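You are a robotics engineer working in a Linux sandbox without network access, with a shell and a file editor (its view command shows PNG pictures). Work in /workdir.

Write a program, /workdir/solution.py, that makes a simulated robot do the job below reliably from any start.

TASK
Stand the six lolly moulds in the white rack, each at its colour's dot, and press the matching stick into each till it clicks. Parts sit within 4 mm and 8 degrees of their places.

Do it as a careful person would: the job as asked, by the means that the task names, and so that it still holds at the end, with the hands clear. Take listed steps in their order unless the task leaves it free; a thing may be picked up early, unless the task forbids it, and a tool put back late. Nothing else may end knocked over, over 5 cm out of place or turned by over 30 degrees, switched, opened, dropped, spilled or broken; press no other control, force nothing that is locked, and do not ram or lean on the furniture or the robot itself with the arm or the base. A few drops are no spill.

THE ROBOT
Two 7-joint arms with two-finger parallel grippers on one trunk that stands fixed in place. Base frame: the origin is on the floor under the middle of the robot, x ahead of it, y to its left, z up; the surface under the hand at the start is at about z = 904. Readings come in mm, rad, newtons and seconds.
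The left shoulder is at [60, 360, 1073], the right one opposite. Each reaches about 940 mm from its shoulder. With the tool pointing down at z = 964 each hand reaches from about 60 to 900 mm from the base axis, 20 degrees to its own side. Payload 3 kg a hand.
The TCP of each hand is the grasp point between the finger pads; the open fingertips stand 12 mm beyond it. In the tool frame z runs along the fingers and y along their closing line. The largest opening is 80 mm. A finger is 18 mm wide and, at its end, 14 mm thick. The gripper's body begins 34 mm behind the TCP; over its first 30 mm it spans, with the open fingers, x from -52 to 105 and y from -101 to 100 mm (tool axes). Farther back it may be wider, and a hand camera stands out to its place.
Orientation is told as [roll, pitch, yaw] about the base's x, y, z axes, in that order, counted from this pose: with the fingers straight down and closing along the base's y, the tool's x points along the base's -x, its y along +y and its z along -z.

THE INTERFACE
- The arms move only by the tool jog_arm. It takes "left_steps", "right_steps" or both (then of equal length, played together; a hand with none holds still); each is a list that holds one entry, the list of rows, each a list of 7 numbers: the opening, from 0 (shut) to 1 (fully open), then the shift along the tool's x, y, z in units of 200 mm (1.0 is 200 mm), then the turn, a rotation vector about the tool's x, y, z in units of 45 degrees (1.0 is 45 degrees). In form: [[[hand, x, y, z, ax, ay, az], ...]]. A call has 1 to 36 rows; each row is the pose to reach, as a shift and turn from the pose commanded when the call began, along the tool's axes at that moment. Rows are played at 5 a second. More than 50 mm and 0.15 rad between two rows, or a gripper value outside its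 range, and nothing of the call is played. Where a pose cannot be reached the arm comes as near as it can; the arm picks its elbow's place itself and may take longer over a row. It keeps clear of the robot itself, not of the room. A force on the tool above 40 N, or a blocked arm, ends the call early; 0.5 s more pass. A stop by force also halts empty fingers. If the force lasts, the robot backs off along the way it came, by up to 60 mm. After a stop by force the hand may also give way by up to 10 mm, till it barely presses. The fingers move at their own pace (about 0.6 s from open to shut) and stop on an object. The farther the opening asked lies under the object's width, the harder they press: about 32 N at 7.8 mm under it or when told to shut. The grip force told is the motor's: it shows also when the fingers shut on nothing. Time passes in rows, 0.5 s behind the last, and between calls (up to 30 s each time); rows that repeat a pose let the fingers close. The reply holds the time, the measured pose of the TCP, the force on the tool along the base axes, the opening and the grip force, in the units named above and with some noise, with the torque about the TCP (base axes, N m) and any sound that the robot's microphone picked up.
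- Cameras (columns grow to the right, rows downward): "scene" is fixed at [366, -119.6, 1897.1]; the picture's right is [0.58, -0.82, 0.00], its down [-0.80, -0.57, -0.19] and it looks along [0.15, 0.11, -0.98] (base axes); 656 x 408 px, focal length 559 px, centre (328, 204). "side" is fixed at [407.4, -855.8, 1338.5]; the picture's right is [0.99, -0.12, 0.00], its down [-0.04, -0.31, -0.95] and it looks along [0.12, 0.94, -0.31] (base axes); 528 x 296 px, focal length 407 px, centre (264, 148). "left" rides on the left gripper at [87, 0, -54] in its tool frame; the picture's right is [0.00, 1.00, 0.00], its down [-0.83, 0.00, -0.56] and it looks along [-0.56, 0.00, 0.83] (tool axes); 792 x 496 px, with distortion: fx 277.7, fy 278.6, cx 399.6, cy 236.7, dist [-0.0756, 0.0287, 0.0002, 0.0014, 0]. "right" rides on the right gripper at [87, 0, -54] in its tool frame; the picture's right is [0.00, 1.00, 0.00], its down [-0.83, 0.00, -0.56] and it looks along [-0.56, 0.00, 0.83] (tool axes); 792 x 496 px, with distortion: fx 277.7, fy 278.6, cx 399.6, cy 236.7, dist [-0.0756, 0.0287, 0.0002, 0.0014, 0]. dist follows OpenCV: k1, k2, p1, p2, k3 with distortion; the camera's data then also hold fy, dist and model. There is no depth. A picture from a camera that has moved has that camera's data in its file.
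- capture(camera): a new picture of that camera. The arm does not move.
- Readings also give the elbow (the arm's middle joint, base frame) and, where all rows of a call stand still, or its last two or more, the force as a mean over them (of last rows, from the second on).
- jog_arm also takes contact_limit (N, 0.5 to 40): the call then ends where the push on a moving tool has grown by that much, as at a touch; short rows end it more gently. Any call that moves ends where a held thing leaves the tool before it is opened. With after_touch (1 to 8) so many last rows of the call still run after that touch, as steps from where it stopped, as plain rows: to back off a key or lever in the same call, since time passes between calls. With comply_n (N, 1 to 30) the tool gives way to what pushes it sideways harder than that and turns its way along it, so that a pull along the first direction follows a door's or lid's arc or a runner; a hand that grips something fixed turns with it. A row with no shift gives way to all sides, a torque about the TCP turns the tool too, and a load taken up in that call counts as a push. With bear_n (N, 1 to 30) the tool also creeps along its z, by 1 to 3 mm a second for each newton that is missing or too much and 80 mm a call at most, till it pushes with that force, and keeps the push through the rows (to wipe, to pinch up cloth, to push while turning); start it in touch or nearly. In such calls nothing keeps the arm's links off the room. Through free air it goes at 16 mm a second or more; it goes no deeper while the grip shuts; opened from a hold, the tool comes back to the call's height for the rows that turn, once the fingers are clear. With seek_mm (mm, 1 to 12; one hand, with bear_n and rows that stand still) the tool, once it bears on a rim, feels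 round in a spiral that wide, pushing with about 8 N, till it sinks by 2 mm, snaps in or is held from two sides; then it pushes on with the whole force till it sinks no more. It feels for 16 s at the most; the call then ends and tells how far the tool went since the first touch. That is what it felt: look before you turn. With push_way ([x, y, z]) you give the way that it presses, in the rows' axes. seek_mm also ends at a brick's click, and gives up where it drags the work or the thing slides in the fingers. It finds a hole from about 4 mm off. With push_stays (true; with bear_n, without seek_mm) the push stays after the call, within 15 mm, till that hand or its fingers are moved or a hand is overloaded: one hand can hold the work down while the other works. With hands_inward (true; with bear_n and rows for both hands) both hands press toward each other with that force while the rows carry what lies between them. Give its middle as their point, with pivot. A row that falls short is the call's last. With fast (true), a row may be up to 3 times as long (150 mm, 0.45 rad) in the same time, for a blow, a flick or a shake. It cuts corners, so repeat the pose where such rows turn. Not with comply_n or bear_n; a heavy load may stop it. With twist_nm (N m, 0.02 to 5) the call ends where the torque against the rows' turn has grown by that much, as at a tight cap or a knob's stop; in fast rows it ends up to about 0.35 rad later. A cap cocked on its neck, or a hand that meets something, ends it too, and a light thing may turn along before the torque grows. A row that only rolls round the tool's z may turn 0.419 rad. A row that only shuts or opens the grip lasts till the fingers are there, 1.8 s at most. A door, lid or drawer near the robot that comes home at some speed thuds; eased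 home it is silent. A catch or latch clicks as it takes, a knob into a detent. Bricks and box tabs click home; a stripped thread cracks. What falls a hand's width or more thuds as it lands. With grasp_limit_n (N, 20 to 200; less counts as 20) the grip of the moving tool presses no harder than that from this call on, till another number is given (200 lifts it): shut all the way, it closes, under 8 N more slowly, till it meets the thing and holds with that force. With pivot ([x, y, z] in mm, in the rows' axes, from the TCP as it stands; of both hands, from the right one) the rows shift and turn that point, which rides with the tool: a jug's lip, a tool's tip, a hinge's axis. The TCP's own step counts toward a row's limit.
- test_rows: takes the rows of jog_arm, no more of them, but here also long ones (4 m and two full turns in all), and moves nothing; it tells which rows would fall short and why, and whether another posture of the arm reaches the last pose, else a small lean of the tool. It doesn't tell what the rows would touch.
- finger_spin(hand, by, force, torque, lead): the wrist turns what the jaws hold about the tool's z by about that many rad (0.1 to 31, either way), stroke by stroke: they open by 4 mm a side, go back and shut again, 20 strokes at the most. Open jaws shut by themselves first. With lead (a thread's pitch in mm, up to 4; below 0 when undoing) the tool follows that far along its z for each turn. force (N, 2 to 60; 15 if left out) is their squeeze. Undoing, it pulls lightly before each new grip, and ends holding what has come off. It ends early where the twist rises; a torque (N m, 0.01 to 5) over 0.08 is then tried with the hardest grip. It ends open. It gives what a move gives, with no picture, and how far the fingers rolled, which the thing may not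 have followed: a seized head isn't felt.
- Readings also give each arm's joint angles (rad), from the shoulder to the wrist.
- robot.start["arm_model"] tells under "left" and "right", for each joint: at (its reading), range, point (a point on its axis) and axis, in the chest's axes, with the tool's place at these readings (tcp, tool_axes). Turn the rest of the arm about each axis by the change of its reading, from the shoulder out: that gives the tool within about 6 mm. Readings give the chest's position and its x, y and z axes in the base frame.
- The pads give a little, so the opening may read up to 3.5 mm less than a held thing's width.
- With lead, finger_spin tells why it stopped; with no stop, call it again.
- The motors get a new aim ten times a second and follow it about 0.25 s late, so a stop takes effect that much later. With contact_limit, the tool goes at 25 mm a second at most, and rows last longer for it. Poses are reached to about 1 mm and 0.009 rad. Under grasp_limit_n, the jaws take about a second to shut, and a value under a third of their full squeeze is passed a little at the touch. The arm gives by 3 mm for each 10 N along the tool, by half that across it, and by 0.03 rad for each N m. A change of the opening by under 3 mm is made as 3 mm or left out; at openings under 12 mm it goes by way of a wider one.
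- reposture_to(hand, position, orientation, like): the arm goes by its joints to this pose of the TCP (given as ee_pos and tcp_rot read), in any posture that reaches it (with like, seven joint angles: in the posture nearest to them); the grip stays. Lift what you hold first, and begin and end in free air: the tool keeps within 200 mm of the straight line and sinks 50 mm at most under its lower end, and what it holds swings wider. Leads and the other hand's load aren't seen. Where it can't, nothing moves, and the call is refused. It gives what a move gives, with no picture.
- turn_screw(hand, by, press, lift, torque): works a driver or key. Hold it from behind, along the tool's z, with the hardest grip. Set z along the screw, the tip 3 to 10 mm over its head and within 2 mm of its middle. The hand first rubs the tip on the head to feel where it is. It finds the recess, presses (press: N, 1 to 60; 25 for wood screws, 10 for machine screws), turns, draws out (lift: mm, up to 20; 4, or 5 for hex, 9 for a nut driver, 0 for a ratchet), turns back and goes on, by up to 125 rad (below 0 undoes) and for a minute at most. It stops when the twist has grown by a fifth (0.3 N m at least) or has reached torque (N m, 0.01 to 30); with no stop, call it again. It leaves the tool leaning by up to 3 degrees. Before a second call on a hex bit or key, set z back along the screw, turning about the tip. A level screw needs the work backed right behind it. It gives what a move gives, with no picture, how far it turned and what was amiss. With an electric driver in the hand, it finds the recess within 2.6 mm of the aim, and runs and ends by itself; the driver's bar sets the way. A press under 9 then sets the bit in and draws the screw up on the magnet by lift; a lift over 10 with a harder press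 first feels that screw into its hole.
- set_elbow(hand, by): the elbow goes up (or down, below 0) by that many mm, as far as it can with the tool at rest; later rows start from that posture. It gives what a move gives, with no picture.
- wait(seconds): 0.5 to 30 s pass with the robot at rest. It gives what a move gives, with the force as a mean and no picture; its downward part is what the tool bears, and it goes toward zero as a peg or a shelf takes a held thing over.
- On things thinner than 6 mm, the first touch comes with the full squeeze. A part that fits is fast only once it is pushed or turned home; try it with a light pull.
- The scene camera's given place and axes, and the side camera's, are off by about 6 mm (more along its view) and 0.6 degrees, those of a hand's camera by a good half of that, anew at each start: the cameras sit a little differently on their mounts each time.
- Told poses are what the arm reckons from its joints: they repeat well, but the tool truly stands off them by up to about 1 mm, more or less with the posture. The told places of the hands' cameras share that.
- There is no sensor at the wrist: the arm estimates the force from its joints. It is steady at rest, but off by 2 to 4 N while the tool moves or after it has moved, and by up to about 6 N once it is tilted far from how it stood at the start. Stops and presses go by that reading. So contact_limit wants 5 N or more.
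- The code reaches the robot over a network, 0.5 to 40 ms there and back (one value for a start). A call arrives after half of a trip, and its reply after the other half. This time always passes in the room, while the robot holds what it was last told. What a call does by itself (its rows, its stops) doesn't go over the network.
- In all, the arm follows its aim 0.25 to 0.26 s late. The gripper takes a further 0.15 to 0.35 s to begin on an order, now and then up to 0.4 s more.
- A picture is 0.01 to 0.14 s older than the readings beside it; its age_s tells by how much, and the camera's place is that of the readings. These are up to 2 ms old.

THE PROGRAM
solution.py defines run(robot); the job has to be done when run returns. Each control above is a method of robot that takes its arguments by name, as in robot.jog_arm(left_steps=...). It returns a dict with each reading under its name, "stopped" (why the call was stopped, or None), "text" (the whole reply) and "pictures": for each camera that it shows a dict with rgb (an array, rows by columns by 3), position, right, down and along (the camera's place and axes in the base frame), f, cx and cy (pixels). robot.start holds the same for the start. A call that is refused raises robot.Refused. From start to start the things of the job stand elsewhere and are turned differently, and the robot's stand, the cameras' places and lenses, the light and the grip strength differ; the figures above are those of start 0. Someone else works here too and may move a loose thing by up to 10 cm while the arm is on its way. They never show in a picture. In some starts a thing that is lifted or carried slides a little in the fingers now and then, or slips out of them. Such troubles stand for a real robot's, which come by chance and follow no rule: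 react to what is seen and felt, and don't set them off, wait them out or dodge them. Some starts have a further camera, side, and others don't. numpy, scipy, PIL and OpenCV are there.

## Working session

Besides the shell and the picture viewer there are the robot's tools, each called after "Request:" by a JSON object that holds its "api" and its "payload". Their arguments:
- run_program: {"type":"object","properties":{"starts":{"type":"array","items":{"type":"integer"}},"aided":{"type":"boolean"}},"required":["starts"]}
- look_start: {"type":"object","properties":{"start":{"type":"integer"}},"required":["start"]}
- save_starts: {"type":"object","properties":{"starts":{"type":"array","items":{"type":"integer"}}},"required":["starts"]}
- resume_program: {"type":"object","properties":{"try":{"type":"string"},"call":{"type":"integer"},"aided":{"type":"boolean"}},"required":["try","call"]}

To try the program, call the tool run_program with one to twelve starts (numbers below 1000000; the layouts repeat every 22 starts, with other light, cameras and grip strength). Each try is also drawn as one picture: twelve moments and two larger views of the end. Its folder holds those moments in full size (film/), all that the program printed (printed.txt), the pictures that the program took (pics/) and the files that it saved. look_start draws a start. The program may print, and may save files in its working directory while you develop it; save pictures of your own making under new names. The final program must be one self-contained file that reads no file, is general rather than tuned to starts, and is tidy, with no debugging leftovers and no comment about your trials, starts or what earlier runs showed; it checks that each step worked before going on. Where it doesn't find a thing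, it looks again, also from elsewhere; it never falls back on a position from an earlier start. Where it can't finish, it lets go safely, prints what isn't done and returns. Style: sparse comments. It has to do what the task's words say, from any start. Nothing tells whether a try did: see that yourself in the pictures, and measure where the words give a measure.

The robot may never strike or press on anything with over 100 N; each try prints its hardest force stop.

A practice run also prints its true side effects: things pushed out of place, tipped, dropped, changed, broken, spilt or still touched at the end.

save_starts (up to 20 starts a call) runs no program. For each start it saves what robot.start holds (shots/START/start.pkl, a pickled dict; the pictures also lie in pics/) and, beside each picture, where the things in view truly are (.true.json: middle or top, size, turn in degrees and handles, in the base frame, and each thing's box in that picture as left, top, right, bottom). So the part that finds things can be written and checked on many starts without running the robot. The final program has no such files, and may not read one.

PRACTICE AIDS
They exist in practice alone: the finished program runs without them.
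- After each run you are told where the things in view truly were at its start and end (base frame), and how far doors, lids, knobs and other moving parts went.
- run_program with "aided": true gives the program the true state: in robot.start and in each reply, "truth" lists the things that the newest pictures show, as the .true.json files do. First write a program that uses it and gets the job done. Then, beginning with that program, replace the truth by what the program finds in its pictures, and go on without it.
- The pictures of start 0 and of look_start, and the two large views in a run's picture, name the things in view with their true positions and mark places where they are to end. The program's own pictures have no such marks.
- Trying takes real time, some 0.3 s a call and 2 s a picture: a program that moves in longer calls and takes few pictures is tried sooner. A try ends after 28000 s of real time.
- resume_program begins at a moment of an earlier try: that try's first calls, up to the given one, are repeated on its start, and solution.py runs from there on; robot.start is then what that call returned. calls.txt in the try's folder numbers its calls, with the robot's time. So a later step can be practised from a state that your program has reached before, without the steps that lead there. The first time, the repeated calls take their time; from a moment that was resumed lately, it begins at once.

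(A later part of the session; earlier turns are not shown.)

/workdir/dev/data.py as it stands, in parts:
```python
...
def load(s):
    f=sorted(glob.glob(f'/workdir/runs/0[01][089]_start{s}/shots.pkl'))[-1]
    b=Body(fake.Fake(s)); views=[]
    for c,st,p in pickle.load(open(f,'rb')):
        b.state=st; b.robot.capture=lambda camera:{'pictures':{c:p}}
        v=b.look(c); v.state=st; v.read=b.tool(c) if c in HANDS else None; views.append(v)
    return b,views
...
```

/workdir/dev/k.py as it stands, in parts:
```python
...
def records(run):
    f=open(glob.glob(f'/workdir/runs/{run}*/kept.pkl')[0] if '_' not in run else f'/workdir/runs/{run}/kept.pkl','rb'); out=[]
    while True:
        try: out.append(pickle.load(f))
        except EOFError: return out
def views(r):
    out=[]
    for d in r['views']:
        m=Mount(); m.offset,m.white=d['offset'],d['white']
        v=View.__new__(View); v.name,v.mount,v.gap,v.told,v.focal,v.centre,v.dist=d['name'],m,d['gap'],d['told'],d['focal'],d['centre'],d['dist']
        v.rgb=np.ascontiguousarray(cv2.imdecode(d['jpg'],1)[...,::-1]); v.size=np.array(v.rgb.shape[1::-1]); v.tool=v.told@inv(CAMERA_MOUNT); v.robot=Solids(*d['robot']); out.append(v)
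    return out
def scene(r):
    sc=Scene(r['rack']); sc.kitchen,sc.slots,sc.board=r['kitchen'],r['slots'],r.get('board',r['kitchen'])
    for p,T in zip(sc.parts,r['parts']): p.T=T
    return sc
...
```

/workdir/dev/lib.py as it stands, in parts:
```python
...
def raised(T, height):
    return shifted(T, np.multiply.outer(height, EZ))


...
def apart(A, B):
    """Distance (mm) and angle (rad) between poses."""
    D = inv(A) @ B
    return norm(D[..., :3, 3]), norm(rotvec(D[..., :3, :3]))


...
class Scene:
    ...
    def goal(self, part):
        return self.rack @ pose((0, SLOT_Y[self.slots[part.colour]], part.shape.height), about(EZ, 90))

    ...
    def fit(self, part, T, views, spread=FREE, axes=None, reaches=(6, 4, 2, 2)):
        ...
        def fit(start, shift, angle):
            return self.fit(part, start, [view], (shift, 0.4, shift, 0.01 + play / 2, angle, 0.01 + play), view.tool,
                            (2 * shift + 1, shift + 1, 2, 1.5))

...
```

```bash
cd /workdir/dev && cat > t_rack3.py <<'E'
from k import *
np.set_printoptions(precision=1,suppress=True,linewidth=200)
rows=[]
for f in glob.glob('/tmp/rackrows_*.pkl'): rows+=pickle.load(open(f,'rb'))
ok=[x for x in rows if x[4]>0.4 and x[5]>40]
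el=np.array([np.degrees(np.arctan2(x[8][2]-52,abs(x[8][0]+10))) for x in ok]); err=np.array([x[3][[0,1,5]] for x in ok])
for a,b in ((0,20),(20,30),(30,40),(40,50),(50,60),(60,75),(75,91)):
    m=(el>=a)&(el<b)
    if m.any(): print(a,b,m.sum(),'rms',np.sqrt((err[m]**2).mean(0)),'mean',err[m].mean(0),'max',np.abs(err[m]).max(0))
print('low agreement', [(x[0],int(x[1]),round(x[4],2),x[5]) for x in rows if x[4]<0.4 and x[5]>=80])
E
python t_rack3.py; grep -h 'press' ../runs/02[2346]*/log.txt | grep -v pressing | awk '{print $3, $NF}' | sort -k2,2 -k1,1n | awk '{printf "%s:%s ", $1, substr($2,1,1)}'
```

```text
0 20 14 rms [3.9 1.6 0.5] mean [-1.8 -0.4  0.1] max [6.3 3.6 0.8]
20 30 11 rms [3.  0.9 0.5] mean [-0.7 -0.3  0.2] max [6.1 1.6 1. ]
30 40 34 rms [1.8 0.9 0.5] mean [-0.9 -0.  -0.1] max [4.3 3.2 1.3]
40 50 46 rms [1.  0.4 0.3] mean [-0.3  0.   0. ] max [3.4 1.2 1.1]
50 60 67 rms [0.7 0.5 0.2] mean [ 0. -0.  0.] max [1.9 1.  0.6]
60 75 23 rms [0.6 0.5 0.2] mean [0.4 0.1 0. ] max [1.1 1.8 0.5]
75 91 115 rms [0.6 0.5 0.2] mean [ 0.1 -0.2  0. ] max [2.5 1.7 0.5]
low agreement [('024_start55', 539, np.float64(0.07), 81), ('023_start48', 189, np.float64(0.33), 94), ('023_start48', 196, np.float64(0.36), 94)]
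-2.5:F -1.8:F -1.5:F -1.4:F -0.6:F -0.4:F -0.2:F 0.5:F 0.5:F 0.6:F 0.6:F 0.8:F 1.4:F 4.5:F -6.7:T -6.2:T -2.1:T -2.1:T -2.0:T -2.0:T -1.7:T -1.6:T -1.5:T -1.5:T -1.5:T -1.5:T -1.4:T -1.4:T -1.4:T -1.4:T -1.3:T -1.3:T -1.3:T -1.2:T -1.2:T -1.2:T -1.1:T -1.1:T -1.1:T -1.1:T -1.1:T -1.1:T -1.1:T -1.1:T -1.0:T -1.0:T -1.0:T -1.0:T -1.0:T -1.0:T -1.0:T -0.9:T -0.9:T -0.9:T -0.9:T -0.9:T -0.9:T -0.9:T -0.9:T -0.9:T -0.9:T -0.8:T -0.8:T -0.8:T -0.8:T -0.8:T -0.8:T -0.8:T -0.8:T -0.8:T -0.8:T -0.8:T -0.7:T -0.7:T -0.7:T -0.7:T -0.7:T -0.7:T -0.7:T -0.7:T -0.6:T -0.6:T -0.6:T -0.6:T -0.6:T -0.6:T -0.6:T -0.6:T -0.6:T -0.6:T -0.6:T -0.6:T -0.6:T -0.6:T -0.6:T -0.5:T -0.5:T -0.5:T -0.5:T -0.5:T -0.5:T -0.4:T -0.4:T -0.4:T -0.4:T -0.4:T -0.4:T -0.4:T -0.4:T -0.4:T -0.3:T -0.3:T -0.3:T -0.3:T -0.3:T -0.3:T -0.3:T -0.3:T -0.2:T -0.2:T -0.2:T -0.2:T -0.2:T -0.2:T -0.2:T -0.1:T -0.1:T -0.1:T -0.1:T 0.0:T 0.0:T 0.1:T 0.1:T 0.2:T 0.2:T 0.2:T 0.3:T 0.3:T 0.3:T 0.3:T 0.3:T 0.4:T 0.4:T 0.5:T 0.5:T 0.6:T 0.7:T 0.9:T 1.1:T 1.5:T 
```

```bash
cd /workdir && for f in runs/02[0-6]*/log.txt; do grep -n 'press .*False' $f | grep -v pressing | while IFS=: read n rest; do echo "== $f"; sed -n "$((n-2)),$((n+5))p" $f | grep -v 'true err' | cut -c1-110,170-230; done; done 2>&1 | head -190
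```

```text
== runs/022_start41/log.txt
      . 640.6 l n8 [ 694. -125. 1050.] e[0.2 1.2 0.2] F[ 0.8 -0.3 -0.2] g17.3  
      . 643.0 l n9 [ 694. -125. 1021.] e[-0.6  0.8  4.5] F[ 1.8 -0.8 12. ] g17.3  
643   press 0.5 [1.8, -0.8, 12.0] False
      . 644.9 l n7 [ 694. -125. 1009.] e[ 0.1  0.7 15.4] F[ 1.7 -0.3 28.4] g17.3  
644   press -0.6 [1.7, -0.3, 28.4] False
      . 645.6 l n1 [ 694. -124. 1025.] e[ 0.   0.  -0.5] F[ 2.  -0.8 26.8] g17.0  
      . 647.8 l n1 [ 694. -124. 1025.] e[ 0.2 -0.1  0. ] F[ 1.8 -1.4  1.3] g30.0  
      . 649.3 l n5 [ 694. -124. 1078.] e[  0.3  -0.2 -15.5] F[ 2.9 -2.  -2.2] g30.0  snap
== runs/022_start41/log.txt
643   press 0.5 [1.8, -0.8, 12.0] False
      . 644.9 l n7 [ 694. -125. 1009.] e[ 0.1  0.7 15.4] F[ 1.7 -0.3 28.4] g17.3  
644   press -0.6 [1.7, -0.3, 28.4] False
      . 645.6 l n1 [ 694. -124. 1025.] e[ 0.   0.  -0.5] F[ 2.  -0.8 26.8] g17.0  
      . 647.8 l n1 [ 694. -124. 1025.] e[ 0.2 -0.1  0. ] F[ 1.8 -1.4  1.3] g30.0  
      . 649.3 l n5 [ 694. -124. 1078.] e[  0.3  -0.2 -15.5] F[ 2.9 -2.  -2.2] g30.0  snap
649 TROUBLE the left hand did not arrive: None
      . 650.3 l n1 [ 695. -124. 1062.] e[ 0.1 -0.1 -0.1] F[ 2.9 -2.  -2.1] g36.2  
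== runs/022_start41/log.txt
687   gap 11.6
      . 688.3 r n4 [ 706. -123. 1031.] e[-0.7  0.8  3.6] F[ 2.2 -2.7  7.2] g11.6  
688   press -0.4 [2.2, -2.7, 7.2] False
      . 690.2 r n7 [ 706. -123. 1019.] e[-0.2  1.  14.5] F[ 0.1 -1.8 25.5] g11.6  
690   press -1.5 [0.1, -1.8, 25.5] False
      . 691.0 r n1 [ 706. -122. 1034.] e[ 0.   0.1 -0.5] F[ 0.  -2.  24.2] g11.6  
      . 692.9 r n1 [ 706. -122. 1034.] e[ 0.4  0.2 -0.1] F[ 1.8 -1.7  1.1] g23.5  
      . 694.2 r n4 [ 706. -122. 1075.] e[ -0.7  -0.4 -14.9] F[ 0.6 -1.  -0.5] g23.5  
== runs/022_start41/log.txt
688   press -0.4 [2.2, -2.7, 7.2] False
      . 690.2 r n7 [ 706. -123. 1019.] e[-0.2  1.  14.5] F[ 0.1 -1.8 25.5] g11.6  
690   press -1.5 [0.1, -1.8, 25.5] False
      . 691.0 r n1 [ 706. -122. 1034.] e[ 0.   0.1 -0.5] F[ 0.  -2.  24.2] g11.6  
      . 692.9 r n1 [ 706. -122. 1034.] e[ 0.4  0.2 -0.1] F[ 1.8 -1.7  1.1] g23.5  
      . 694.2 r n4 [ 706. -122. 1075.] e[ -0.7  -0.4 -14.9] F[ 0.6 -1.  -0.5] g23.5  
694 TROUBLE the right hand did not arrive: None
      . 695.5 r n1 [ 705. -122. 1060.] e[-0.1 -0.3  0.5] F[ 0.2 -1.7 -0.5] g29.7  
== runs/023_start46/log.txt
      . 502.7 l n8 [ 595.  -73. 1050.] e[-0.2  0.2 -0.5] F[-0.7 -0.9  2.9] g17.3  
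      . 505.0 l n9 [ 595.  -73. 1021.] e[ 0.4 -0.7  2.6] F[-1.9  0.3  7.7] g17.3  
505   press -1.4 [-1.9, 0.3, 7.7] False
      . 507.0 l n7 [ 595.  -73. 1009.] e[ 0.2 -0.7  9.8] F[-1.2  1.5 21.5] g17.3  snap
507   press -6.2 [-1.2, 1.5, 21.5] True
      . 507.7 l n1 [ 596.  -73. 1020.] e[-0.4 -0.2 -0.1] F[-0.9  0.1  2.7] g17.3  
      . 509.0 l n1 [ 596.  -73. 1020.] e[-0.4 -0.2 -0.2] F[-0.6  0.   1.3] g30.2  
      . 510.5 l n5 [ 596.  -73. 1078.] e[-0.1 -0.3 -0.2] F[-1.  -1.1  1. ] g30.2  
== runs/023_start47/log.txt
      . 292.4 r n8 [ 654.  -22. 1061.] e[-0.2  0.3  0.7] F[-1.2  0.5  0.8] g11.4  
      . 294.7 r n9 [ 654.  -22. 1032.] e[0.3 0.6 4.5] F[-0.5 -1.4  4.8] g11.4  
294   press 0.5 [-0.5, -1.4, 4.8] False
      . 296.7 r n7 [ 654.  -22. 1020.] e[ 0.5  0.5 14.5] F[-3.3 -0.3 21. ] g11.4  snap
296   press -1.5 [-3.3, -0.3, 21.0] True
      . 297.4 r n1 [ 655.  -22. 1035.] e[ 0.4 -0.3  0.1] F[-1.   0.3 -1.8] g11.6  
      . 298.5 r n1 [ 655.  -22. 1035.] e[-0.1  0.5  0.3] F[-0.6  0.4 -1.1] g24.5  
      . 299.8 r n4 [ 655.  -22. 1076.] e[-0.2  0.3  1. ] F[ 0.9  0.4 -1.3] g24.5  
== runs/024_start54/log.txt
      . 313.5 r n8 [ 648.  -67. 1057.] e[-0.4 -1.3 -0.6] F[-3.9  0.6  0.9] g18.2  
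      . 315.9 r n9 [ 648.  -67. 1028.] e[-0.1 -1.   3.8] F[-3.   0.6  6.4] g18.2  
315   press -0.2 [-3.0, 0.6, 6.4] False
      . 318.0 r n7 [ 648.  -67. 1016.] e[ 1.2 -1.3 14.9] F[-3.3 -0.1  2.6] g18.2 stopped in row 7 (right hand)e  snap
318   press -1.1 [-3.3, -0.1, 2.6] True
      . 319.1 r n1 [ 649.  -69. 1031.] e[-1.2 -0.5 -0.8] F[-4.5 -0.2 -2.8] g30.2  
      . 320.4 r n4 [ 649.  -69. 1078.] e[-1.4 -0.5 -1.4] F[-3.8  0.4  0.5] g30.2  
      . 332.4 r n29 [ 330. -430. 1194.] e[ 0.5 -0.3  2.3] F[-0.6 -1.4 -2. ] g79.8  
== runs/024_start55/log.txt
      . 515.1 r n8 [ 655.  -67. 1051.] e[-0.8 -0.4 -0.1] F[ 1.4 -0.9 -0.3] g11.8  
      . 517.4 r n9 [ 655.  -67. 1022.] e[-0.2 -0.1  4.8] F[ 0.9 -0.8  4.9] g11.8  
517   press 0.8 [0.9, -0.8, 4.9] False
      . 519.3 r n7 [ 655.  -67. 1010.] e[ 0.4  0.5 14.8] F[ 0.8 -1.3 20.7] g11.8  snap
519   press -1.2 [0.8, -1.3, 20.7] True
      . 520.0 r n1 [ 656.  -66. 1026.] e[-0.8 -1.   0.1] F[ 2.3 -1.2 -1.6] g11.8  
      . 520.9 r n1 [ 656.  -66. 1026.] e[-0.8 -1.   0.2] F[ 2.3 -1.1 -1.3] g23.8  
      . 522.5 r n5 [ 656.  -66. 1078.] e[-0.8 -0.2  0.4] F[ 0.3 -1.6 -2.6] g23.8  
== runs/026_start60/log.txt
      . 776.2 r n6 [ 641.  -74. 1051.] e[-0.3 -0.  -0.3] F[-3.4  1.6  0.9] g17.6  
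      . 778.6 r n9 [ 641.  -74. 1022.] e[0.5 0.5 8.5] F[-6.1  0.4 27.1] g17.6  
778   press 4.5 [-6.1, 0.4, 27.1] False
      . 780.6 r n7 [ 641.  -74. 1010.] e[ 1.6 -0.  13.5] F[-5.4  4.5 39.3] g16.9  
780   press -2.5 [-5.4, 4.5, 39.3] False
      . 781.3 r n1 [ 642.  -74. 1024.] e[0.  0.4 0.2] F[-2.9  3.7  2.7] g16.9  
      . 782.3 r n1 [ 642.  -74. 1024.] e[-0.1  0.3  0.1] F[-2.9  3.5  1. ] g29.9  
      . 783.8 r n5 [ 642.  -74. 1077.] e[-0.5  0.1 -0.2] F[-3.8  2.3  0.7] g29.9  
== runs/026_start60/log.txt
778   press 4.5 [-6.1, 0.4, 27.1] False
      . 780.6 r n7 [ 641.  -74. 1010.] e[ 1.6 -0.  13.5] F[-5.4  4.5 39.3] g16.9  
780   press -2.5 [-5.4, 4.5, 39.3] False
      . 781.3 r n1 [ 642.  -74. 1024.] e[0.  0.4 0.2] F[-2.9  3.7  2.7] g16.9  
      . 782.3 r n1 [ 642.  -74. 1024.] e[-0.1  0.3  0.1] F[-2.9  3.5  1. ] g29.9  
      . 783.8 r n5 [ 642.  -74. 1077.] e[-0.5  0.1 -0.2] F[-3.8  2.3  0.7] g29.9  
      . 788.2 r n18 [ 647.  -75. 1075.] e[-0.9  0.1 -0.4] F[-0.4  0.9  0.7] g23.9  
788 take blue stick right cost 0.0 tilt 0 yaw 90 [ 0.  0. 36.] w 12.0 op 24
== runs/026_start60/log.txt
795   gap 11.5
      . 797.2 r n4 [ 649.  -68. 1030.] e[-0.7  0.6  4.6] F[-0.3  0.6  7.8] g11.5  
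797   press 0.6 [-0.3, 0.6, 7.8] False
      . 799.3 r n7 [ 649.  -68. 1018.] e[-0.4  1.1 16.6] F[-0.8  0.3  2. ] g11.5 stopped in row 7 (right hand)e  
799   press 0.6 [-0.8, 0.3, 2.0] False
      . 800.6 r n1 [ 649.  -67. 1035.] e[-0.7 -1.1 -0.9] F[-1.5  1.1 -1.6] g24.5  
      . 801.9 r n4 [ 649.  -67. 1076.] e[-0.6 -1.2 -1.1] F[ 0.   0.  -1.9] g24.5  
      . drift 0.77 room -2 sway 19
== runs/026_start60/log.txt
797   press 0.6 [-0.3, 0.6, 7.8] False
      . 799.3 r n7 [ 649.  -68. 1018.] e[-0.4  1.1 16.6] F[-0.8  0.3  2. ] g11.5 stopped in row 7 (right hand)e  
799   press 0.6 [-0.8, 0.3, 2.0] False
      . 800.6 r n1 [ 649.  -67. 1035.] e[-0.7 -1.1 -0.9] F[-1.5  1.1 -1.6] g24.5  
      . 801.9 r n4 [ 649.  -67. 1076.] e[-0.6 -1.2 -1.1] F[ 0.   0.  -1.9] g24.5  
      . drift 0.77 room -2 sway 19
      . 808.5 r n13 [578. -89. 991.] e[-1.  -0.5 -0.2] F[-0.1  1.4 -1.3] g16.6  
808 take red stick right cost 16.5 tilt 13 yaw 11 [ -0.3 -21.6   5.3] w 3.9 op 16
== runs/026_start60/log.txt
      . 855.8 r n9 [ 647.  139. 1050.] e[-1.6 -0.  -0.3] F[-2.5  2.6  2.7] g17.1  
      . 858.2 r n9 [ 647.  139. 1021.] e[-1.8  0.5  2.2] F[-2.3  3.3  8.5] g17.1  
858   press -1.8 [-2.3, 3.3, 8.5] False
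      . 860.3 r n7 [ 647.  139. 1009.] e[-1.7  0.8  9.3] F[-2.3  3.3 18.5] g17.1  snap
860   press -6.7 [-2.3, 3.3, 18.5] True
      . 861.0 r n1 [ 645.  139. 1019.] e[-1.4  0.   0.2] F[-1.7  2.7  1.9] g17.1  
      . 862.2 r n1 [ 645.  139. 1019.] e[-1.7 -0.1 -0.8] F[-2.9  3.4  2.3] g30.1  
      . 863.9 r n6 [ 645.  139. 1108.] e[-2.1  0.   0. ] F[-3.4  2.5 -0.4] g30.1  
== runs/026_start79/log.txt
      . 339.3 l n8 [ 654.  -23. 1053.] e[0.7 0.9 0.5] F[-0.8  1.4 -0.5] g11.5  
      . 341.6 l n9 [ 654.  -23. 1024.] e[0.7 0.3 5.4] F[-0.3  0.4  7.1] g11.5  
341   press 1.4 [-0.3, 0.4, 7.1] False
      . 343.6 l n7 [ 654.  -23. 1012.] e[ 0.6 -0.3 13.9] F[-0.7  1.5 18.5] g11.5  snap
343   press -2.1 [-0.7, 1.5, 18.5] True
      . 344.3 l n1 [ 655.  -23. 1026.] e[0.  0.1 0. ] F[-0.2  0.5 -1.2] g11.5  
      . 345.4 l n1 [ 655.  -23. 1026.] e[0.  0.2 0.3] F[-0.4  0.6 -1.2] g23.4  
      . 347.0 l n5 [ 655.  -23. 1079.] e[0.2 0.1 0.9] F[-0.5 -0.5 -2.2] g23.4  
```

```bash
cd /workdir/dev && cat > t_final.py <<'E'
from k import *
np.set_printoptions(precision=1,suppress=True,linewidth=200)
for run in sys.argv[1:]:
    r=[r for r in records(run) if r['kind']=='survey'][-1]
    sc=scene(r); vs=views(r); out=[]
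    for p in sc.parts[6:]:
        t=r['truth'][p.name]; g=sc.goal(p); res=[]
        for st in (g,raised(g,7)):
            f=sc.fit(p,st,vs,(8,8,8,.2,.2,.2))
            res.append(f)
        f=res[0]
        out.append('%s%s %.0f° %.2f/%d (%.1f %.2f)%s'%(p.name[0],(f.T-g)[:3,3],np.degrees(apart(f.T,g)[1]),f.agreement,f.seen,(res[1].T-g)[2,3],res[1].agreement,'' if abs(t['centre'][2]-998.3)<1.5 else '!!%s'%t['centre']))
    print(run,len(vs),' | '.join(out),flush=True)
E
export OMP_NUM_THREADS=1; (python t_final.py $(ls ../runs | grep -E '^02[26]_') > /tmp/o1 &  python t_final.py $(ls ../runs | grep -E '^02[34]_') > /tmp/o2; wait); cat /tmp/o1 /tmp/o2
```

```text
022_start23 9 r[-0.1  1.2 -0.5] 1° 0.84/213 (-0.5 0.84) | o[-0.9 -0.3 -0.1] 1° 0.78/266 (-0.1 0.79) | y[ 0.6  0.8 -0. ] 1° 0.76/341 (-0.0 0.76) | g[ 0.7 -0.5  0. ] 0° 0.78/381 (0.0 0.78) | b[0.3 0.8 0.2] 1° 0.75/333 (0.2 0.75) | p[0.5 1.3 0.1] 1° 0.84/259 (0.1 0.84)
022_start27 9 r[-1.7 -2.2 -7.1] 7° 0.15/165 (5.2 0.12)!![634.0, -232.0, 929.0] | o[-3.1 -1.7 -3.1] 7° 0.23/284 (7.1 0.08)!![517.0, 72.0, 919.0] | y[-1.9 -4.1  0.4] 1° 0.01/493 (7.5 0.01)!![586.0, -280.0, 965.0] | g[  2.3  -1.6 -12.5] 1° 0.24/278 (5.0 0.10)!![586.0, -64.0, 965.0] | b[-2.4 -0.8 -6.9] 9° 0.26/261 (-13.5 0.27)!![586.0, -172.0, 965.0] | p[  1.1  -1.3 -12.5] 5° 0.25/232 (-9.9 0.25)!![586.0, -118.0, 965.0]
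022_start28 9 r[-0.4 -0.2 -0.8] 1° 0.77/266 (-0.7 0.77) | o[-0.2 -0.9 -0.1] 1° 0.78/337 (-0.1 0.77) | y[ 0.5 -0.3 -0.4] 1° 0.75/305 (-0.3 0.75) | g[-0.2  1.2 -0.2] 3° 0.75/311 (-0.2 0.75) | b[ 0.  -0.4 -1.2] 1° 0.75/351 (-1.2 0.75) | p[-0.7 -0.9 -0.2] 1° 0.73/270 (-0.1 0.73)
022_start34 9 r[ 1.3 -0.6 -0.4] 1° 0.82/219 (-0.3 0.81) | o[ 1.   0.3 -0.6] 1° 0.83/291 (-0.6 0.84) | y[-0.3  0.5 -0.1] 1° 0.83/373 (-0.1 0.84) | g[ 1.3 -0.2 -0.4] 1° 0.87/366 (-0.4 0.87) | b[-0.1  1.2 -0.4] 0° 0.89/267 (-0.4 0.89) | p[-0.1  1.  -0.3] 1° 0.82/212 (-0.2 0.82)
022_start36 9 r[ 0.2 -0.2 -0.4] 1° 0.87/196 (-0.3 0.87) | o[0.2 1.5 0.5] 2° 0.81/223 (0.6 0.82) | y[ 0.3  0.3 -0.2] 0° 0.78/340 (-0.2 0.77) | g[ 0.8 -0.4 -0.4] 2° 0.81/363 (-0.4 0.81) | b[-0.   0.9 -0.1] 1° 0.85/233 (-0.1 0.85) | p[ 0.5  0.6 -0.1] 1° 0.86/196 (-0.0 0.86)
022_start41 9 r[-0.1 -1.2 -0.1] 1° 0.83/225 (-0.1 0.83) | o[ 0.2 -0.1  0.6] 1° 0.83/239 (0.6 0.83) | y[-0.  -0.  -0.3] 1° 0.82/361 (-0.3 0.82) | g[ 0.6  1.2 -0.7] 2° 0.84/354 (-0.7 0.84) | b[ 0.7 -0.1 -0.7] 1° 0.83/250 (-0.6 0.82) | p[ 0.6  0.5 -0.5] 1° 0.83/251 (-0.5 0.83)
026_start60 9 r[ 0.  -1.1 -0.2] 1° 0.78/246 (-0.2 0.78) | o[-0.6 -1.7  0. ] 2° 0.75/207 (0.1 0.75) | y[-0.6 -1.3 -0.3] 1° 0.78/248 (-0.3 0.78) | g[ 0.6 -0.  -0.2] 1° 0.80/252 (-0.1 0.80) | b[-5.2  0.6  6.3] 1° 0.87/201 (6.3 0.87)!![648.0, -75.0, 1005.0] | p[ 0.3  0.8 -0.7] 1° 0.81/256 (-0.7 0.81)
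026_start61 9 r[-1.   1.2 -0. ] 1° 0.87/182 (0.0 0.87) | o[ 0.8  0.2 -0.4] 0° 0.79/212 (-0.4 0.79) | y[-0.7 -0.5  0.4] 1° 0.82/291 (0.4 0.82) | g[0.5 1.8 0. ] 1° 0.82/313 (0.1 0.83) | b[-0.   0.7  0.4] 0° 0.88/212 (0.4 0.88) | p[-0.3  1.4  0.2] 2° 0.87/201 (0.2 0.87)
026_start62 9 r[ 0.6  2.1 -0.3] 2° 0.86/267 (-0.3 0.86) | o[-0.1 -0.3 -0.5] 1° 0.79/315 (-0.5 0.79) | y[-0.1 -0.4  0.1] 1° 0.75/316 (0.2 0.74) | g[-0.5 -0.1 -0.3] 1° 0.78/322 (-0.3 0.78) | b[-0.5  0.2 -0.8] 0° 0.82/297 (-0.8 0.81) | p[ 1.3 -0.5 -1.1] 1° 0.75/262 (-1.0 0.75)
026_start64 9 r[ 1.   0.1 -0.8] 1° 0.75/233 (-0.7 0.76) | o[ 0.3 -1.1  0.4] 3° 0.71/297 (0.5 0.71) | y[0.4 0.4 0.5] 1° 0.64/375 (0.6 0.64) | g[0.1 0.4 1.4] 1° 0.66/380 (1.4 0.66) | b[ 0.4  0.3 -0.3] 1° 0.73/299 (-0.3 0.73) | p[-0.2  0.5  0.2] 2° 0.75/258 (0.3 0.75)
026_start65 9 r[ 1.   1.5 -0.4] 2° 0.83/181 (-0.3 0.83) | o[-0.3 -1.2 -0.3] 0° 0.81/233 (-0.2 0.81) | y[ 0.9 -0.6 -0.4] 0° 0.73/390 (-0.3 0.73) | g[-0.1  0.6 -0.4] 1° 0.74/381 (-0.4 0.73) | b[ 0.3 -0.3  0.1] 1° 0.86/228 (0.2 0.86) | p[-0.4  1.8  0.2] 2° 0.85/192 (0.3 0.85)
026_start79 9 r[-0.9  0.1  0.5] 0° 0.84/224 (0.5 0.84) | o[-0.7  0.8  0.3] 1° 0.83/288 (0.3 0.83) | y[-0.3  0.4  0.1] 1° 0.82/393 (0.1 0.82) | g[ 1.1  0.2 -0.2] 1° 0.84/401 (-0.2 0.84) | b[ 0.  -0.1 -0.3] 1° 0.85/285 (-0.3 0.85) | p[-0.5 -0.   0.5] 1° 0.85/218 (0.5 0.85)
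023_start44 9 r[ 0.3  0.4 -0.1] 1° 0.83/235 (-0.0 0.84) | o[ 0.7  0.5 -0.1] 1° 0.86/259 (-0.1 0.86) | y[ 0.4  0.1 -0.1] 0° 0.81/343 (-0.0 0.81) | g[ 1.   1.3 -0.2] 1° 0.85/359 (-0.2 0.83) | b[-0.2  0.1 -0.5] 1° 0.83/282 (-0.4 0.84) | p[ 0.  -1.4 -0.6] 0° 0.85/247 (-0.6 0.85)
023_start46 9 r[-0.3 -0.3 -0.2] 1° 0.80/186 (-0.2 0.81) | o[ 1.1 -0.8 -0. ] 1° 0.83/177 (0.0 0.83) | y[-0.   0.3  0.1] 1° 0.84/208 (0.2 0.84) | g[ 0.1 -0.5 -0.2] 1° 0.85/225 (-0.1 0.85) | b[-0.1  0.8  0. ] 0° 0.87/162 (0.1 0.87) | p[ 0.  -0.4 -0.1] 0° 0.87/187 (-0.0 0.87)
023_start47 9 r[-1.3  1.3  0.1] 1° 0.75/211 (0.1 0.75) | o[-0.6  0.9  0. ] 1° 0.75/211 (0.0 0.75) | y[-0.6 -0.2  0.2] 0° 0.70/275 (0.3 0.70) | g[0.1 1.1 0.1] 1° 0.76/278 (0.1 0.76) | b[-0.1  0.6 -0.1] 0° 0.81/207 (-0.1 0.81) | p[-0.4  0.6  0.9] 1° 0.77/208 (0.9 0.77)
023_start48 9 r[-0.1  0.3 -0.2] 1° 0.76/252 (-0.2 0.76) | o[ 0.3  2.  -0.1] 1° 0.78/212 (-0.1 0.78) | y[0.2 1.4 0. ] 2° 0.69/238 (0.1 0.69) | g[-0.4  0.2 -0.3] 1° 0.71/238 (-0.2 0.71) | b[ 0.8 -1.  -0.9] 1° 0.82/218 (-0.8 0.81) | p[ 0.2  1.1 -0.2] 0° 0.78/258 (-0.2 0.78)
023_start49 9 r[-0.7 -0.9  0.2] 1° 0.82/238 (0.2 0.82) | o[0.9 0.1 0.1] 1° 0.83/247 (0.1 0.83) | y[-0.8 -0.7  0.8] 0° 0.80/351 (0.8 0.80) | g[-0.4  0.4 -0.4] 0° 0.82/356 (-0.4 0.82) | b[ 0.8 -1.   0.3] 1° 0.86/284 (0.3 0.86) | p[-0.1  1.3 -0.2] 1° 0.85/261 (-0.1 0.85)
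023_start51 9 r[ 0.1 -0.8 -0.4] 1° 0.76/260 (-0.4 0.76) | o[ 1.1 -0.1 -0.4] 1° 0.79/337 (-0.4 0.78) | y[ 0.9 -1.2 -0.5] 1° 0.81/331 (-0.5 0.81) | g[-0.  -0.7 -0.2] 1° 0.84/348 (-0.2 0.84) | b[ 0.5 -1.  -0.9] 1° 0.84/360 (-0.8 0.85) | p[ 0.5 -0.4 -0.6] 1° 0.81/278 (-0.5 0.81)
024_start52 9 r[ 0.5 -0.5 -0.1] 0° 0.81/223 (-0.1 0.81) | o[-0.3 -1.4  0.1] 0° 0.75/250 (0.1 0.74) | y[-0.  -0.6  0.4] 1° 0.76/373 (0.4 0.76) | g[-0.7 -0.1 -0.2] 1° 0.77/355 (-0.2 0.77) | b[-0.8 -0.9 -0.1] 1° 0.77/280 (-0.1 0.77) | p[-0.5 -0.5 -0. ] 0° 0.80/246 (-0.0 0.80)
024_start53 9 r[ 0.5  0.1 -0.4] 1° 0.83/200 (-0.3 0.82) | o[ 0.4  1.4 -0. ] 1° 0.85/260 (0.0 0.86) | y[-0.3  0.6 -0.2] 0° 0.83/352 (-0.2 0.83) | g[-0.2  0.1 -0.3] 1° 0.84/378 (-0.3 0.84) | b[ 0.5 -0.6 -0.3] 0° 0.87/277 (-0.3 0.88) | p[ 0.5 -0.8 -0.4] 1° 0.87/197 (-0.4 0.87)
024_start54 9 r[ 0.1 -1.3  0.1] 1° 0.85/190 (0.1 0.85) | o[ 0.8 -1.  -0.1] 1° 0.77/251 (-0.0 0.77) | y[-0.4 -1.2 -0.5] 0° 0.78/344 (-0.5 0.78) | g[-0.4  0.2  0.3] 1° 0.81/349 (0.3 0.81) | b[ 0.5  0.7 -0.1] 1° 0.86/292 (-0.0 0.86) | p[ 0.5  0.4 -0.2] 1° 0.82/229 (-0.1 0.82)
024_start55 9 r[ 0.1 -0.2 -0.3] 1° 0.80/234 (-0.3 0.80) | o[ 1.2 -0.1 -0.2] 2° 0.83/292 (-0.2 0.83) | y[ 0.7 -1.  -0.1] 1° 0.78/428 (-0.1 0.78) | g[ 0.5 -0.7  0.7] 1° 0.82/439 (0.7 0.81) | b[ 0.4  0.3 -0.3] 2° 0.77/325 (-0.2 0.77) | p[-0.2  0.4 -0.3] 1° 0.80/237 (-0.3 0.80)
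024_start57 9 r[-0.1 -0.4  1.3] 2° 0.80/231 (1.4 0.78) | o[0.3 0.7 1.3] 1° 0.76/258 (1.3 0.76) | y[0.  0.8 1.8] 1° 0.72/384 (1.8 0.72) | g[-0.9 -0.6  1.4] 1° 0.73/385 (1.7 0.74) | b[-0.7  2.   1.8] 1° 0.76/248 (1.8 0.75) | p[0.5 0.8 0.9] 2° 0.78/223 (1.0 0.78)
024_start59 9 r[ 0.3 -0.1 -0. ] 1° 0.76/214 (0.0 0.77) | o[ 1.   0.7 -0.1] 1° 0.78/308 (-0.1 0.78) | y[ 1.  -1.1 -0.1] 1° 0.79/333 (-0.0 0.79) | g[ 0.1 -0.4 -0.3] 1° 0.82/329 (-0.3 0.82) | b[-0.4 -1.6 -0.4] 1° 0.80/290 (-0.3 0.80) | p[ 0.6 -0.2  0. ] 1° 0.79/187 (0.1 0.79)
```

```bash
cd /workdir && awk '($1+0>=693 && $1+0<=735) || ($1=="." && $2+0>=693 && $2+0<=735)' runs/026_start60/log.txt | cut -c1-250; echo; awk '($1+0>=180 && $1+0<=215) || ($1=="." && $2+0>=180 && $2+0<=215)' runs/026_start62/log.txt | cut -c1-200; cat src/f_plan.py
```

```text
      . 693.0 l n15 [ 355. -125.  962.] e[ 0.2  0.7 -0. ] F[-0.6  0.   0.4] g29.7  
693 take blue stick left cost 7.2 tilt 3 yaw -160 [ 0.  7. 27.] w 18.0 op 30
693   hover 0.82 143 [-0.5  0.5 -0.1 -0.1 -0.1  0.3]
      . 695.6 l n7 [ 353. -125.  921.] e[ 0.3  0.2 -0.1] F[-0.4 -0.5  1.8] g29.7  
      . 696.7 l n1 [ 353. -125.  921.] e[ 0.3  0.3 -0.2] F[-1.4 -0.2  1.5] g17.8  
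696   gap 17.8
      . 698.3 l n5 [ 354. -125.  956.] e[-0.4 -0.  -0.1] F[0.4 0.  0.4] g17.8  
698   hand 0.79 180 [-0.2 -0.3 -0.2 -0.3  0.4 -0.3]
      . 702.4 l n1 [ 354. -125.  956.] e[-0.5 -0.5 -0.4] F[-0.4  0.3 -0.3] g17.8  0.03
      . 704.2 l n6 [356. -10. 956.] e[-0.5  0.5 -0.4] F[-0.4  0.1 -0.4] g17.8  
704   put stop cost 6.6 tilt 3 yaw -150 [379.7   3.9 919.9] False
704   hand 0.78 181 [ 0.   0.  -0.  -0.1  0.   0. ]
      . 705.6 l n6 [356. -10. 917.] e[ 0.9 -0.4 20.2] F[-0.5  1.2  0.3] g0.0 stopped in row 4 (left hand): the held thing left the tool; the commanded pose is now the  
      . 707.0 l n4 [357. -10. 956.] e[-0.2  0.3 -0.1] F[-1.3 -0.5 -1.3] g0.0  
      . 710.8 l n2 [356. -10. 956.] e[ 0.7 -0.1 -0.4] F[-1.3 -0.4 -1.3] g0.0  
710   put stop cost 6.6 tilt 3 yaw -150 [379.7   3.9 919.9] False
710   hand 0.75 148 [ 1.   2.7 34.9 -0.8  0.   2.2]
      . 715.2 l n5 [356.  -9. 991.] e[-0.4  0.4  0.1] F[-1.   0.1  1.2] g0.0  
715   put stop cost 6.6 tilt 4 yaw -148 [379.7   3.9 919.9] False
715   hand 0.78 126 [ 1.8  3.6 34.5 -1.4  0.2  2.1]
      . 719.4 l n4 [ 357.   -9. 1026.] e[ 0.2 -0.3  0.1] F[-0.9  0.4  1.5] g0.0  
719   put stop cost 6.6 tilt 5 yaw -146 [379.7   3.9 919.9] False
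719   hand 0.77 109 [ 1.   3.9 33.8 -1.4  0.1  1.8]
      . 720.5 l n2 [ 358.  -10. 1021.] e[0.  1.  0.2] F[-2.3  0.4  1.3] g0.0  
      . 721.9 l n1 [ 358.  -10. 1021.] e[0.1 1.  0.3] F[-2.5  0.2  1.2] g30.1  
      . 723.2 l n4 [ 358.  -10. 1056.] e[0.9 0.6 0.5] F[-1.1  0.7  0.8] g30.1  
723   refused inf 0.0
723   refused inf 0.0
      . 731.4 l n22 [ 330.  430. 1194.] e[-0.2  1.2  0. ] F[ 0.   0.3 -0.5] g79.7  
      . 734.5 r n13 [357.  -9. 962.] e[-0.3  1.9 -0.1] F[-0.3  0.3 -0.4] g29.5  
734 take blue stick right cost 7.2 tilt 3 yaw 30 [ 0.  7. 27.] w 18.0 op 30
734   hover 0.78 104 [ 1.2 -3.3 -0.2 -0.1  0.2 -2.2]

      . 180.1 r n15 [654.  50. 980.] e[ 0.4 -0.  11.8] F[ 1.2 -0.2  3.4] g22.2 stopped in row 15 (right hand): the force on the tool changed by as much as was asked; the 
180   lowered -0.2 0 0 [1.2, -0.2, 3.4]
      . 181.1 r n1 [654.  50. 992.] e[ 0.  -0.1 -0.1] F[ 1.  -0.4  2.9] g35.1  
      . 182.4 r n4 [ 654.   50. 1033.] e[-0.6  0.1 -0.8] F[2.1 0.1 1.8] g35.1  
      . 186.2 r n16 [ 330. -430. 1194.] e[-0.6  0.8  1.1] F[0.3 0.3 1.3] g79.6  
      . 190.4 l n18 [ 762.   40. 1025.] e[-4.4 -1.6 -0.9] F[-0.2  0.7  0.6] g35.1  
190 take yellow mould left cost 3.4 tilt 15 yaw 89 [ 0.  0. 30.] w 23.0 op 35
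190   hover 0.86 93 [-0.   0.  -0.1 -0.4 -0.   1.1]
      . 192.9 l n7 [762.  40. 984.] e[ 0.9 -0.1  0.4] F[-0.2 -0.7 -0.6] g35.1  
      . 194.0 l n1 [762.  40. 984.] e[ 0.9 -0.   0.3] F[-0.2 -0.4 -0.5] g21.8  
194   gap 21.8
      . 195.3 l n3 [ 762.   40. 1004.] e[0.6 0.2 0.5] F[-0.8  0.1 -0.8] g21.8  
      . 196.8 l n5 [ 762.   40. 1039.] e[0.8 0.6 1. ] F[ 0.9 -0.1 -1.3] g21.8  
196   hand 0.77 126 [-0.3  0.5  0.6 -0.4  0.1 -0. ]
196 TROUBLE there is no free way with the yellow mould
      . 198.0 l n1 [ 763.   40. 1040.] e[ 0.3  0.1 -0.1] F[ 0.9 -0.1 -1.3] g21.8  
      . 199.5 l n5 [ 763.   40. 1075.] e[ 0.3  0.  -0.3] F[-1.  -0.3 -1. ] g21.8  
      . 210.8 l n31 [ 517.  -82. 1099.] e[ 0.6 -0.1  0. ] F[ 0.4  0.3 -0.6] g21.8  
# ---------------------------------------------------------------- planning

REGRASP, COSTLY = 3.0, 50.0
Pick = collections.namedtuple('Pick', 'cost hand tool slant hold width opening base change')
Put = collections.namedtuple('Put', 'cost tool final')
Drag = collections.namedtuple('Drag', 'cost hand tool slant opening shift')
# The places (the goal first) and the cost of finishing from each; the holds' own costs; for each hand and hold
# the cost of finishing, and the best place of each kind.
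Onward = collections.namedtuple('Onward', 'places values own held best')


def crowding(room, least, ample, weight=1):
    return weight * (1 - np.maximum(room, 0) / ample) ** 2 + 10 * np.maximum(least - room, 0)


def alike(poses, T, distance):
    return (norm(poses[..., :3, 3] - T[:3, 3]) < distance) & ((poses * T)[..., :3, :3].sum((-1, -2)) > 2.88)


def cheapest(picks):
    return picks[0].cost if picks else np.inf


def fittest(picks):
    """The cheapest picks, but only two for one hand and hold."""
    counts, kept = collections.Counter(), []
    for pick in sorted(picks, key=lambda pick: pick.cost):
        counts[pick.hand, pick.base] += 1
        kept += [pick] * (counts[pick.hand, pick.base] <= 2)
    return kept[:80]


def clear_height(tool, slant, carried, world):
    """The least height above the tool pose at which the hand and its load are well clear."""
    heights = np.arange(35, 150, 6)
    return heights[np.argmax(carried.at(withdrawn(tool, heights, slant)).clearance(world, 18) - 0.06 * heights)]


class Planner:
    """Rates holds, and chains them by way of stops on the free counter where one hold won't do."""

    def __init__(self, scene, arms, random):
        self.scene, self.arms, self.random, self.tables = scene, arms, random, {}

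    def rate(self, part, tools, openings, extra=0.0, T=None, slant=0.0, most=COSTLY):
        """For each hand the cost, if under `most`, of coming down to each tool pose; the part lies at T if given."""
        surfaces, obstacles, cases = self.scene.surfaces(), self.scene.obstacles(part), tools.shape[:-2]
        tools, openings = tools.reshape(-1, 4, 4), np.broadcast_to(openings, cases).ravel()
        tilt = np.arccos(np.clip(-tools[:, 2, 2], -1, 1))
        costs = np.broadcast_to(extra, (2,) + cases).reshape(2, -1) + np.where(tilt < 1.4, tilt ** 2, np.inf)
        for snag in self.scene.snags:
            costs += 2.5 * alike(tools, snag, 20)
        live = np.flatnonzero(costs.min(0) < most)
        costs[:, live] += crowding(gripper(openings[live]).at(tools[live]).clearance(surfaces, 4), 0.7, 4)
        room = np.full(len(tools), 12.0)
        for height in (0, 14, 32, 55, 80):
            live = np.flatnonzero(costs.min(0) + crowding(room, 2, 12, 8) < most)
            lifted = withdrawn(tools[live], height, slant)
            room[live] = np.minimum(room[live], gripper(openings[live]).at(lifted).clearance(obstacles, 12))
            if slant and height > 14:
                load = part.solids().at(lifted @ inv(tools[live]))
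                room[live] = np.minimum(room[live], load.clearance(obstacles, 8) + 4)
        costs += crowding(room, 2, 12, 8)
        if T is not None:
            live = np.flatnonzero(costs.min(0) < most)
            passing = gripper(openings[live, None]).at(withdrawn(tools[live, None], np.array([0, 7, 14, 24]), slant))
            costs[:, live] += crowding(passing.clearance(part.shape.solids.at(T), 3.5).min(1), 0.5, 3.5, 3)
        for row, arm in zip(costs, self.arms.values()):
            live, others = np.split(np.argsort(row), [min((row < most).sum(), 1500)])
            row[others] = np.inf
            if len(live):
                way = withdrawn(tools[live, None], np.array([70, 14, 0]), slant)
                joints, strain = arm.track(arm.reach(way[:, 0], arm.rest)[0], way)
                free = (arm.solids(joints).clearance(surfaces + obstacles + arm.keep_off, 25) + (0, 0, 8)).min(1)
                row[live] += 2 * strain.max(1) + crowding(free, 5, 25, 3)
        return np.where(costs < most, costs, np.inf).reshape((2,) + cases)

    def stops(self, part):
        """Poses on the free counter in which the part may be put down for a new hold, and how it rests in each."""
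        poses, things = [], self.scene.obstacles(part)
        rests = [0, 1, 2] if part.shape is MOULD else [0, 2]
        R = part.shape.lying(rests, 30)
        for side in (-1, 0, 1):
            spots = grid(np.arange(-300, -205, 15), side * 120 + np.arange(-60, 61, 20), [0]).reshape(-1, 3)
            room = np.minimum(things.distance(apply(self.scene.kitchen, spots + 20 * EZ)), 125)
            spot = spots[np.argmax(room - 0.1 * norm(spots - (-260, side * 120, 0)))]
            lowest = (R[:, 2] @ part.shape.corners.T).min(1)
            poses.append(self.scene.kitchen @ pose(spot - np.outer(lowest, EZ), about(EZ, 10 * side) @ R))
        poses = np.vstack(poses)
        free = part.shape.solids.at(poses).clearance(things, 30) > 20
        return poses[free], np.resize(rests, len(poses))[free]

    def onward(self, part, direct=False):
        """How to finish from each hold: at the goal or, unless `direct`, by way of stops."""
        if (part, direct) not in self.tables:
            holds, places, kinds = part.shape.holds, self.scene.goal(part)[None], np.array([-1])
            if not direct:
                places, kinds = map(np.concatenate, zip((places, kinds), self.stops(part)))
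            costs = np.array([self.rate(part, T @ twins(holds.poses), holds.widths + SPARE, T=T, most=15).min(1)
                              for T in places])
            own = holds.costs + sum(2 * alike(twins(holds.poses), hold, 15).any(0) for hold in part.detours)
            values = np.where(kinds < 0, 0, np.inf)
            for _ in range(3):
                values[1:] = REGRASP + (costs[1:] + (costs + values[:, None, None]).min(0) + own).min((1, 2))
            totals = costs + values[:, None, None]
            best = [np.flatnonzero(kinds == kind)[totals[kinds == kind].argmin(0)] for kind in set(kinds)]
            self.tables[part, direct] = Onward(places, np.minimum(values, 25), own, totals.min(0) + own, np.array(best))
        return self.tables[part, direct]

    def options(self, part, T, onward, bases, changes, most):
        """The best picks for holds that are shifted, turned and skewed; skewed fingers turn the part as they close."""
        holds, slant, k = part.shape.holds, float(T[2, 2] < 0.97), bases % len(onward.own)
        if self.scene.socketed(part):
            changes = changes * (1, 1, 1, 0, 1, 0)
        kept = twins(holds.poses).reshape(-1, 4, 4)[bases] @ small(changes * (1, 0, 1, 0, 1, 0))
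        skews, widths, angles = turn(changes[:, 3:] * (1, 0, 1)), holds.widths[k], np.abs(changes[:, 3::2])
        spans = widths / np.cos(angles).prod(-1) + 18 * np.tan(angles).sum(-1)
        tools, openings = T @ kept @ pose(R=skews), np.minimum(spans + SPARE + changes[:, 1], 80)
        extra = 10 * norm(angles) + 40 * np.maximum(angles - (0.5, 0.8), 0).sum(1) + 0.1 * norm(changes[:, :3])
        costs = self.rate(part, tools, openings, onward.held[:, k] + extra, T, slant, most)

        def best(costs, count):
            order = np.argsort(costs, None)[:min(np.isfinite(costs).sum(), count)]
            return np.unravel_index(order, costs.shape)

        hands, cases = best(costs, 400)
        shares = part.shape.overlap(kept[cases], skews[cases], widths[cases]) / np.minimum(holds.shares[k[cases]], 0.28)
        shortfall = np.where(shares > 0.25, 17 * np.maximum(1 - shares, 0) + 55 * np.maximum(0.5 - shares, 0), np.inf)
        costs, rough = np.full_like(costs, np.inf), costs
        costs[hands, cases] = rough[hands, cases] + shortfall
        hands, cases = best(costs, 100)
        places = onward.best[:, hands, k[cases]]
        finishing = self.rate_puts(part, onward, places, kept[cases], widths[cases])[hands, :, :, np.arange(len(cases))]
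        costs = costs[hands, cases] + np.maximum(
            finishing.min((1, 2)) + onward.own[k[cases]] - onward.held[hands, k[cases]], 0)
        return [Pick(cost, HANDS[hand], tools[i], slant, kept[i], widths[i], openings[i], bases[i], changes[i])
                for cost, hand, i in zip(costs, hands, cases) if cost < most]

    def picks(self, part, effort, shift=0, most=COSTLY):
        """Ways to take the part, best first; with effort also by way of stops, and bettered in so many rounds."""
        onward, random, T = self.onward(part, direct=not effort), self.random, shifted(part.T, shift)
        bases = np.arange(2 * len(onward.own))
        picks = fittest(self.options(part, T, onward, bases, np.zeros((len(bases), 6)), most))
        for generation in range(effort):
            if cheapest(picks) < onward.held.min() + 5:
                break
            if generation % 10 == 0 or not picks:
                parents = np.tile(bases, 8)
                changes = random.triangular(-1, 0, 1, (len(parents), 6)) * (5, 0, 6, 0.6, 0.15, 0.85)
            else:
                chosen = [picks[i] for i in (random.random(500) ** 2 * len(picks)).astype(int)]
                parents = np.array([pick.base for pick in chosen])
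                changes = random.normal(size=(500, 6)) * (2, 1, 2, 0.12, 0.12, 0.12) * random.uniform(0.15, 1, (500, 1))
                changes += [pick.change for pick in chosen]
            picks = fittest(picks + self.options(part, T, onward, parents, changes, 400))
        return [pick for pick in picks if pick.cost < most]

    def rate_puts(self, part, onward, places, holds, widths):
        """Costs by hand, twin and place. At a stop the fingers may touch the counter a little before the part does."""
        tools = raised(onward.places[places], 3 * (places > 0)) @ twins(holds)[:, None]
        return self.rate(part, tools, widths + SPARE, onward.values[places], most=400)

    def puts(self, part, hand, hold, width, to_goal):
        """Ways to put the held part down, best first."""
        puts = []
        for direct in (True, False)[not to_goal:]:
            if not any(put.cost < REGRASP + 1 for put in puts):
                onward = self.onward(part, direct)
                places = np.arange(not direct, len(onward.places))
                costs = self.rate_puts(part, onward, places, hold, width)[HANDS.index(hand)]
                puts += [Put(costs[twin, k], onward.places[places[k]] @ twins(hold)[twin], direct)
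                         for twin, k in zip(*np.nonzero(costs < COSTLY))]
        return sorted(puts, key=lambda put: put.cost)

    def touches(self, part):
        """Tool poses at which the shut fingertips rest on the part, and their costs for each hand."""
        spread = np.array([6, 0, 34, 1, 1, np.pi])
        kept, new = np.zeros((0, 6)), self.random.uniform(-1, 1, (12000, 6)) * spread
        for _ in range(15):
            x = np.clip(np.vstack([kept, new]), -spread, spread)
            points, R = apply(part.T, x[:, :3]), from_swing(x)[:, :3, :3]
            for _ in range(30):
                points += np.outer(part.solids().distance(points) < 0, EZ)
            tips = np.c_[np.clip(-8 * R[:, 2, :2], -1, 1) * (9, 15), np.full(len(R), 12)]
            tools = pose(points - (R @ tips[..., None])[..., 0], R)
            extra = np.where(np.abs(fingers(0).at(tools).clearance(part.solids(), 5)) < 1.5, 0.1 * norm(x[:, :3]), np.inf)
            costs = self.rate(part, tools, 0, extra, slant=1.0, most=1000)
            order = np.argsort(costs.min(0))[:150]
            kept = x[order]
            new = np.tile(kept, (4, 1)) + self.random.normal(size=(600, 6)) * (1, 0, 3, 0.06, 0.06, 0.1)
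        return tools[order], costs[:, order]

    def drags(self, part):
        """Ways to draw a part that can't be taken into the open, best first."""
        headings = about(EZ, np.arange(0, 360, 15)) @ self.scene.kitchen[:3, 0]
        shifts = np.multiply.outer([25, 50, 90, 140, 200, 270], headings).reshape(-1, 3)
        ways = raised(shifted(part.T, shifts[:, None] * np.linspace(0, 1, 12)[:, None]), 3)
        sunk = -part.shape.solids.at(ways).clearance(self.scene.obstacles(part) + self.scene.surfaces(), 0).min(1)
        (tools, start), drags = self.touches(part), []
        for shift, depth in zip(shifts[sunk < 6], sunk[sunk < 6]):
            costs = start + self.rate(part, shifted(tools, np.linspace(shift / 5, shift, 5)[:, None]), 0).max(1)
            hand, i = np.unravel_index(costs.argmin(), costs.shape)
            if costs[hand, i] < COSTLY:
                taking = min(cheapest(self.picks(part, 3, shift, 400)), 400)
                drags.append(Drag(costs[hand, i] + taking + 0.03 * norm(shift) + 2 * depth, HANDS[hand], tools[i], 1.0, 0.0, shift))
        return sorted(drags, key=lambda drag: drag.cost)
```

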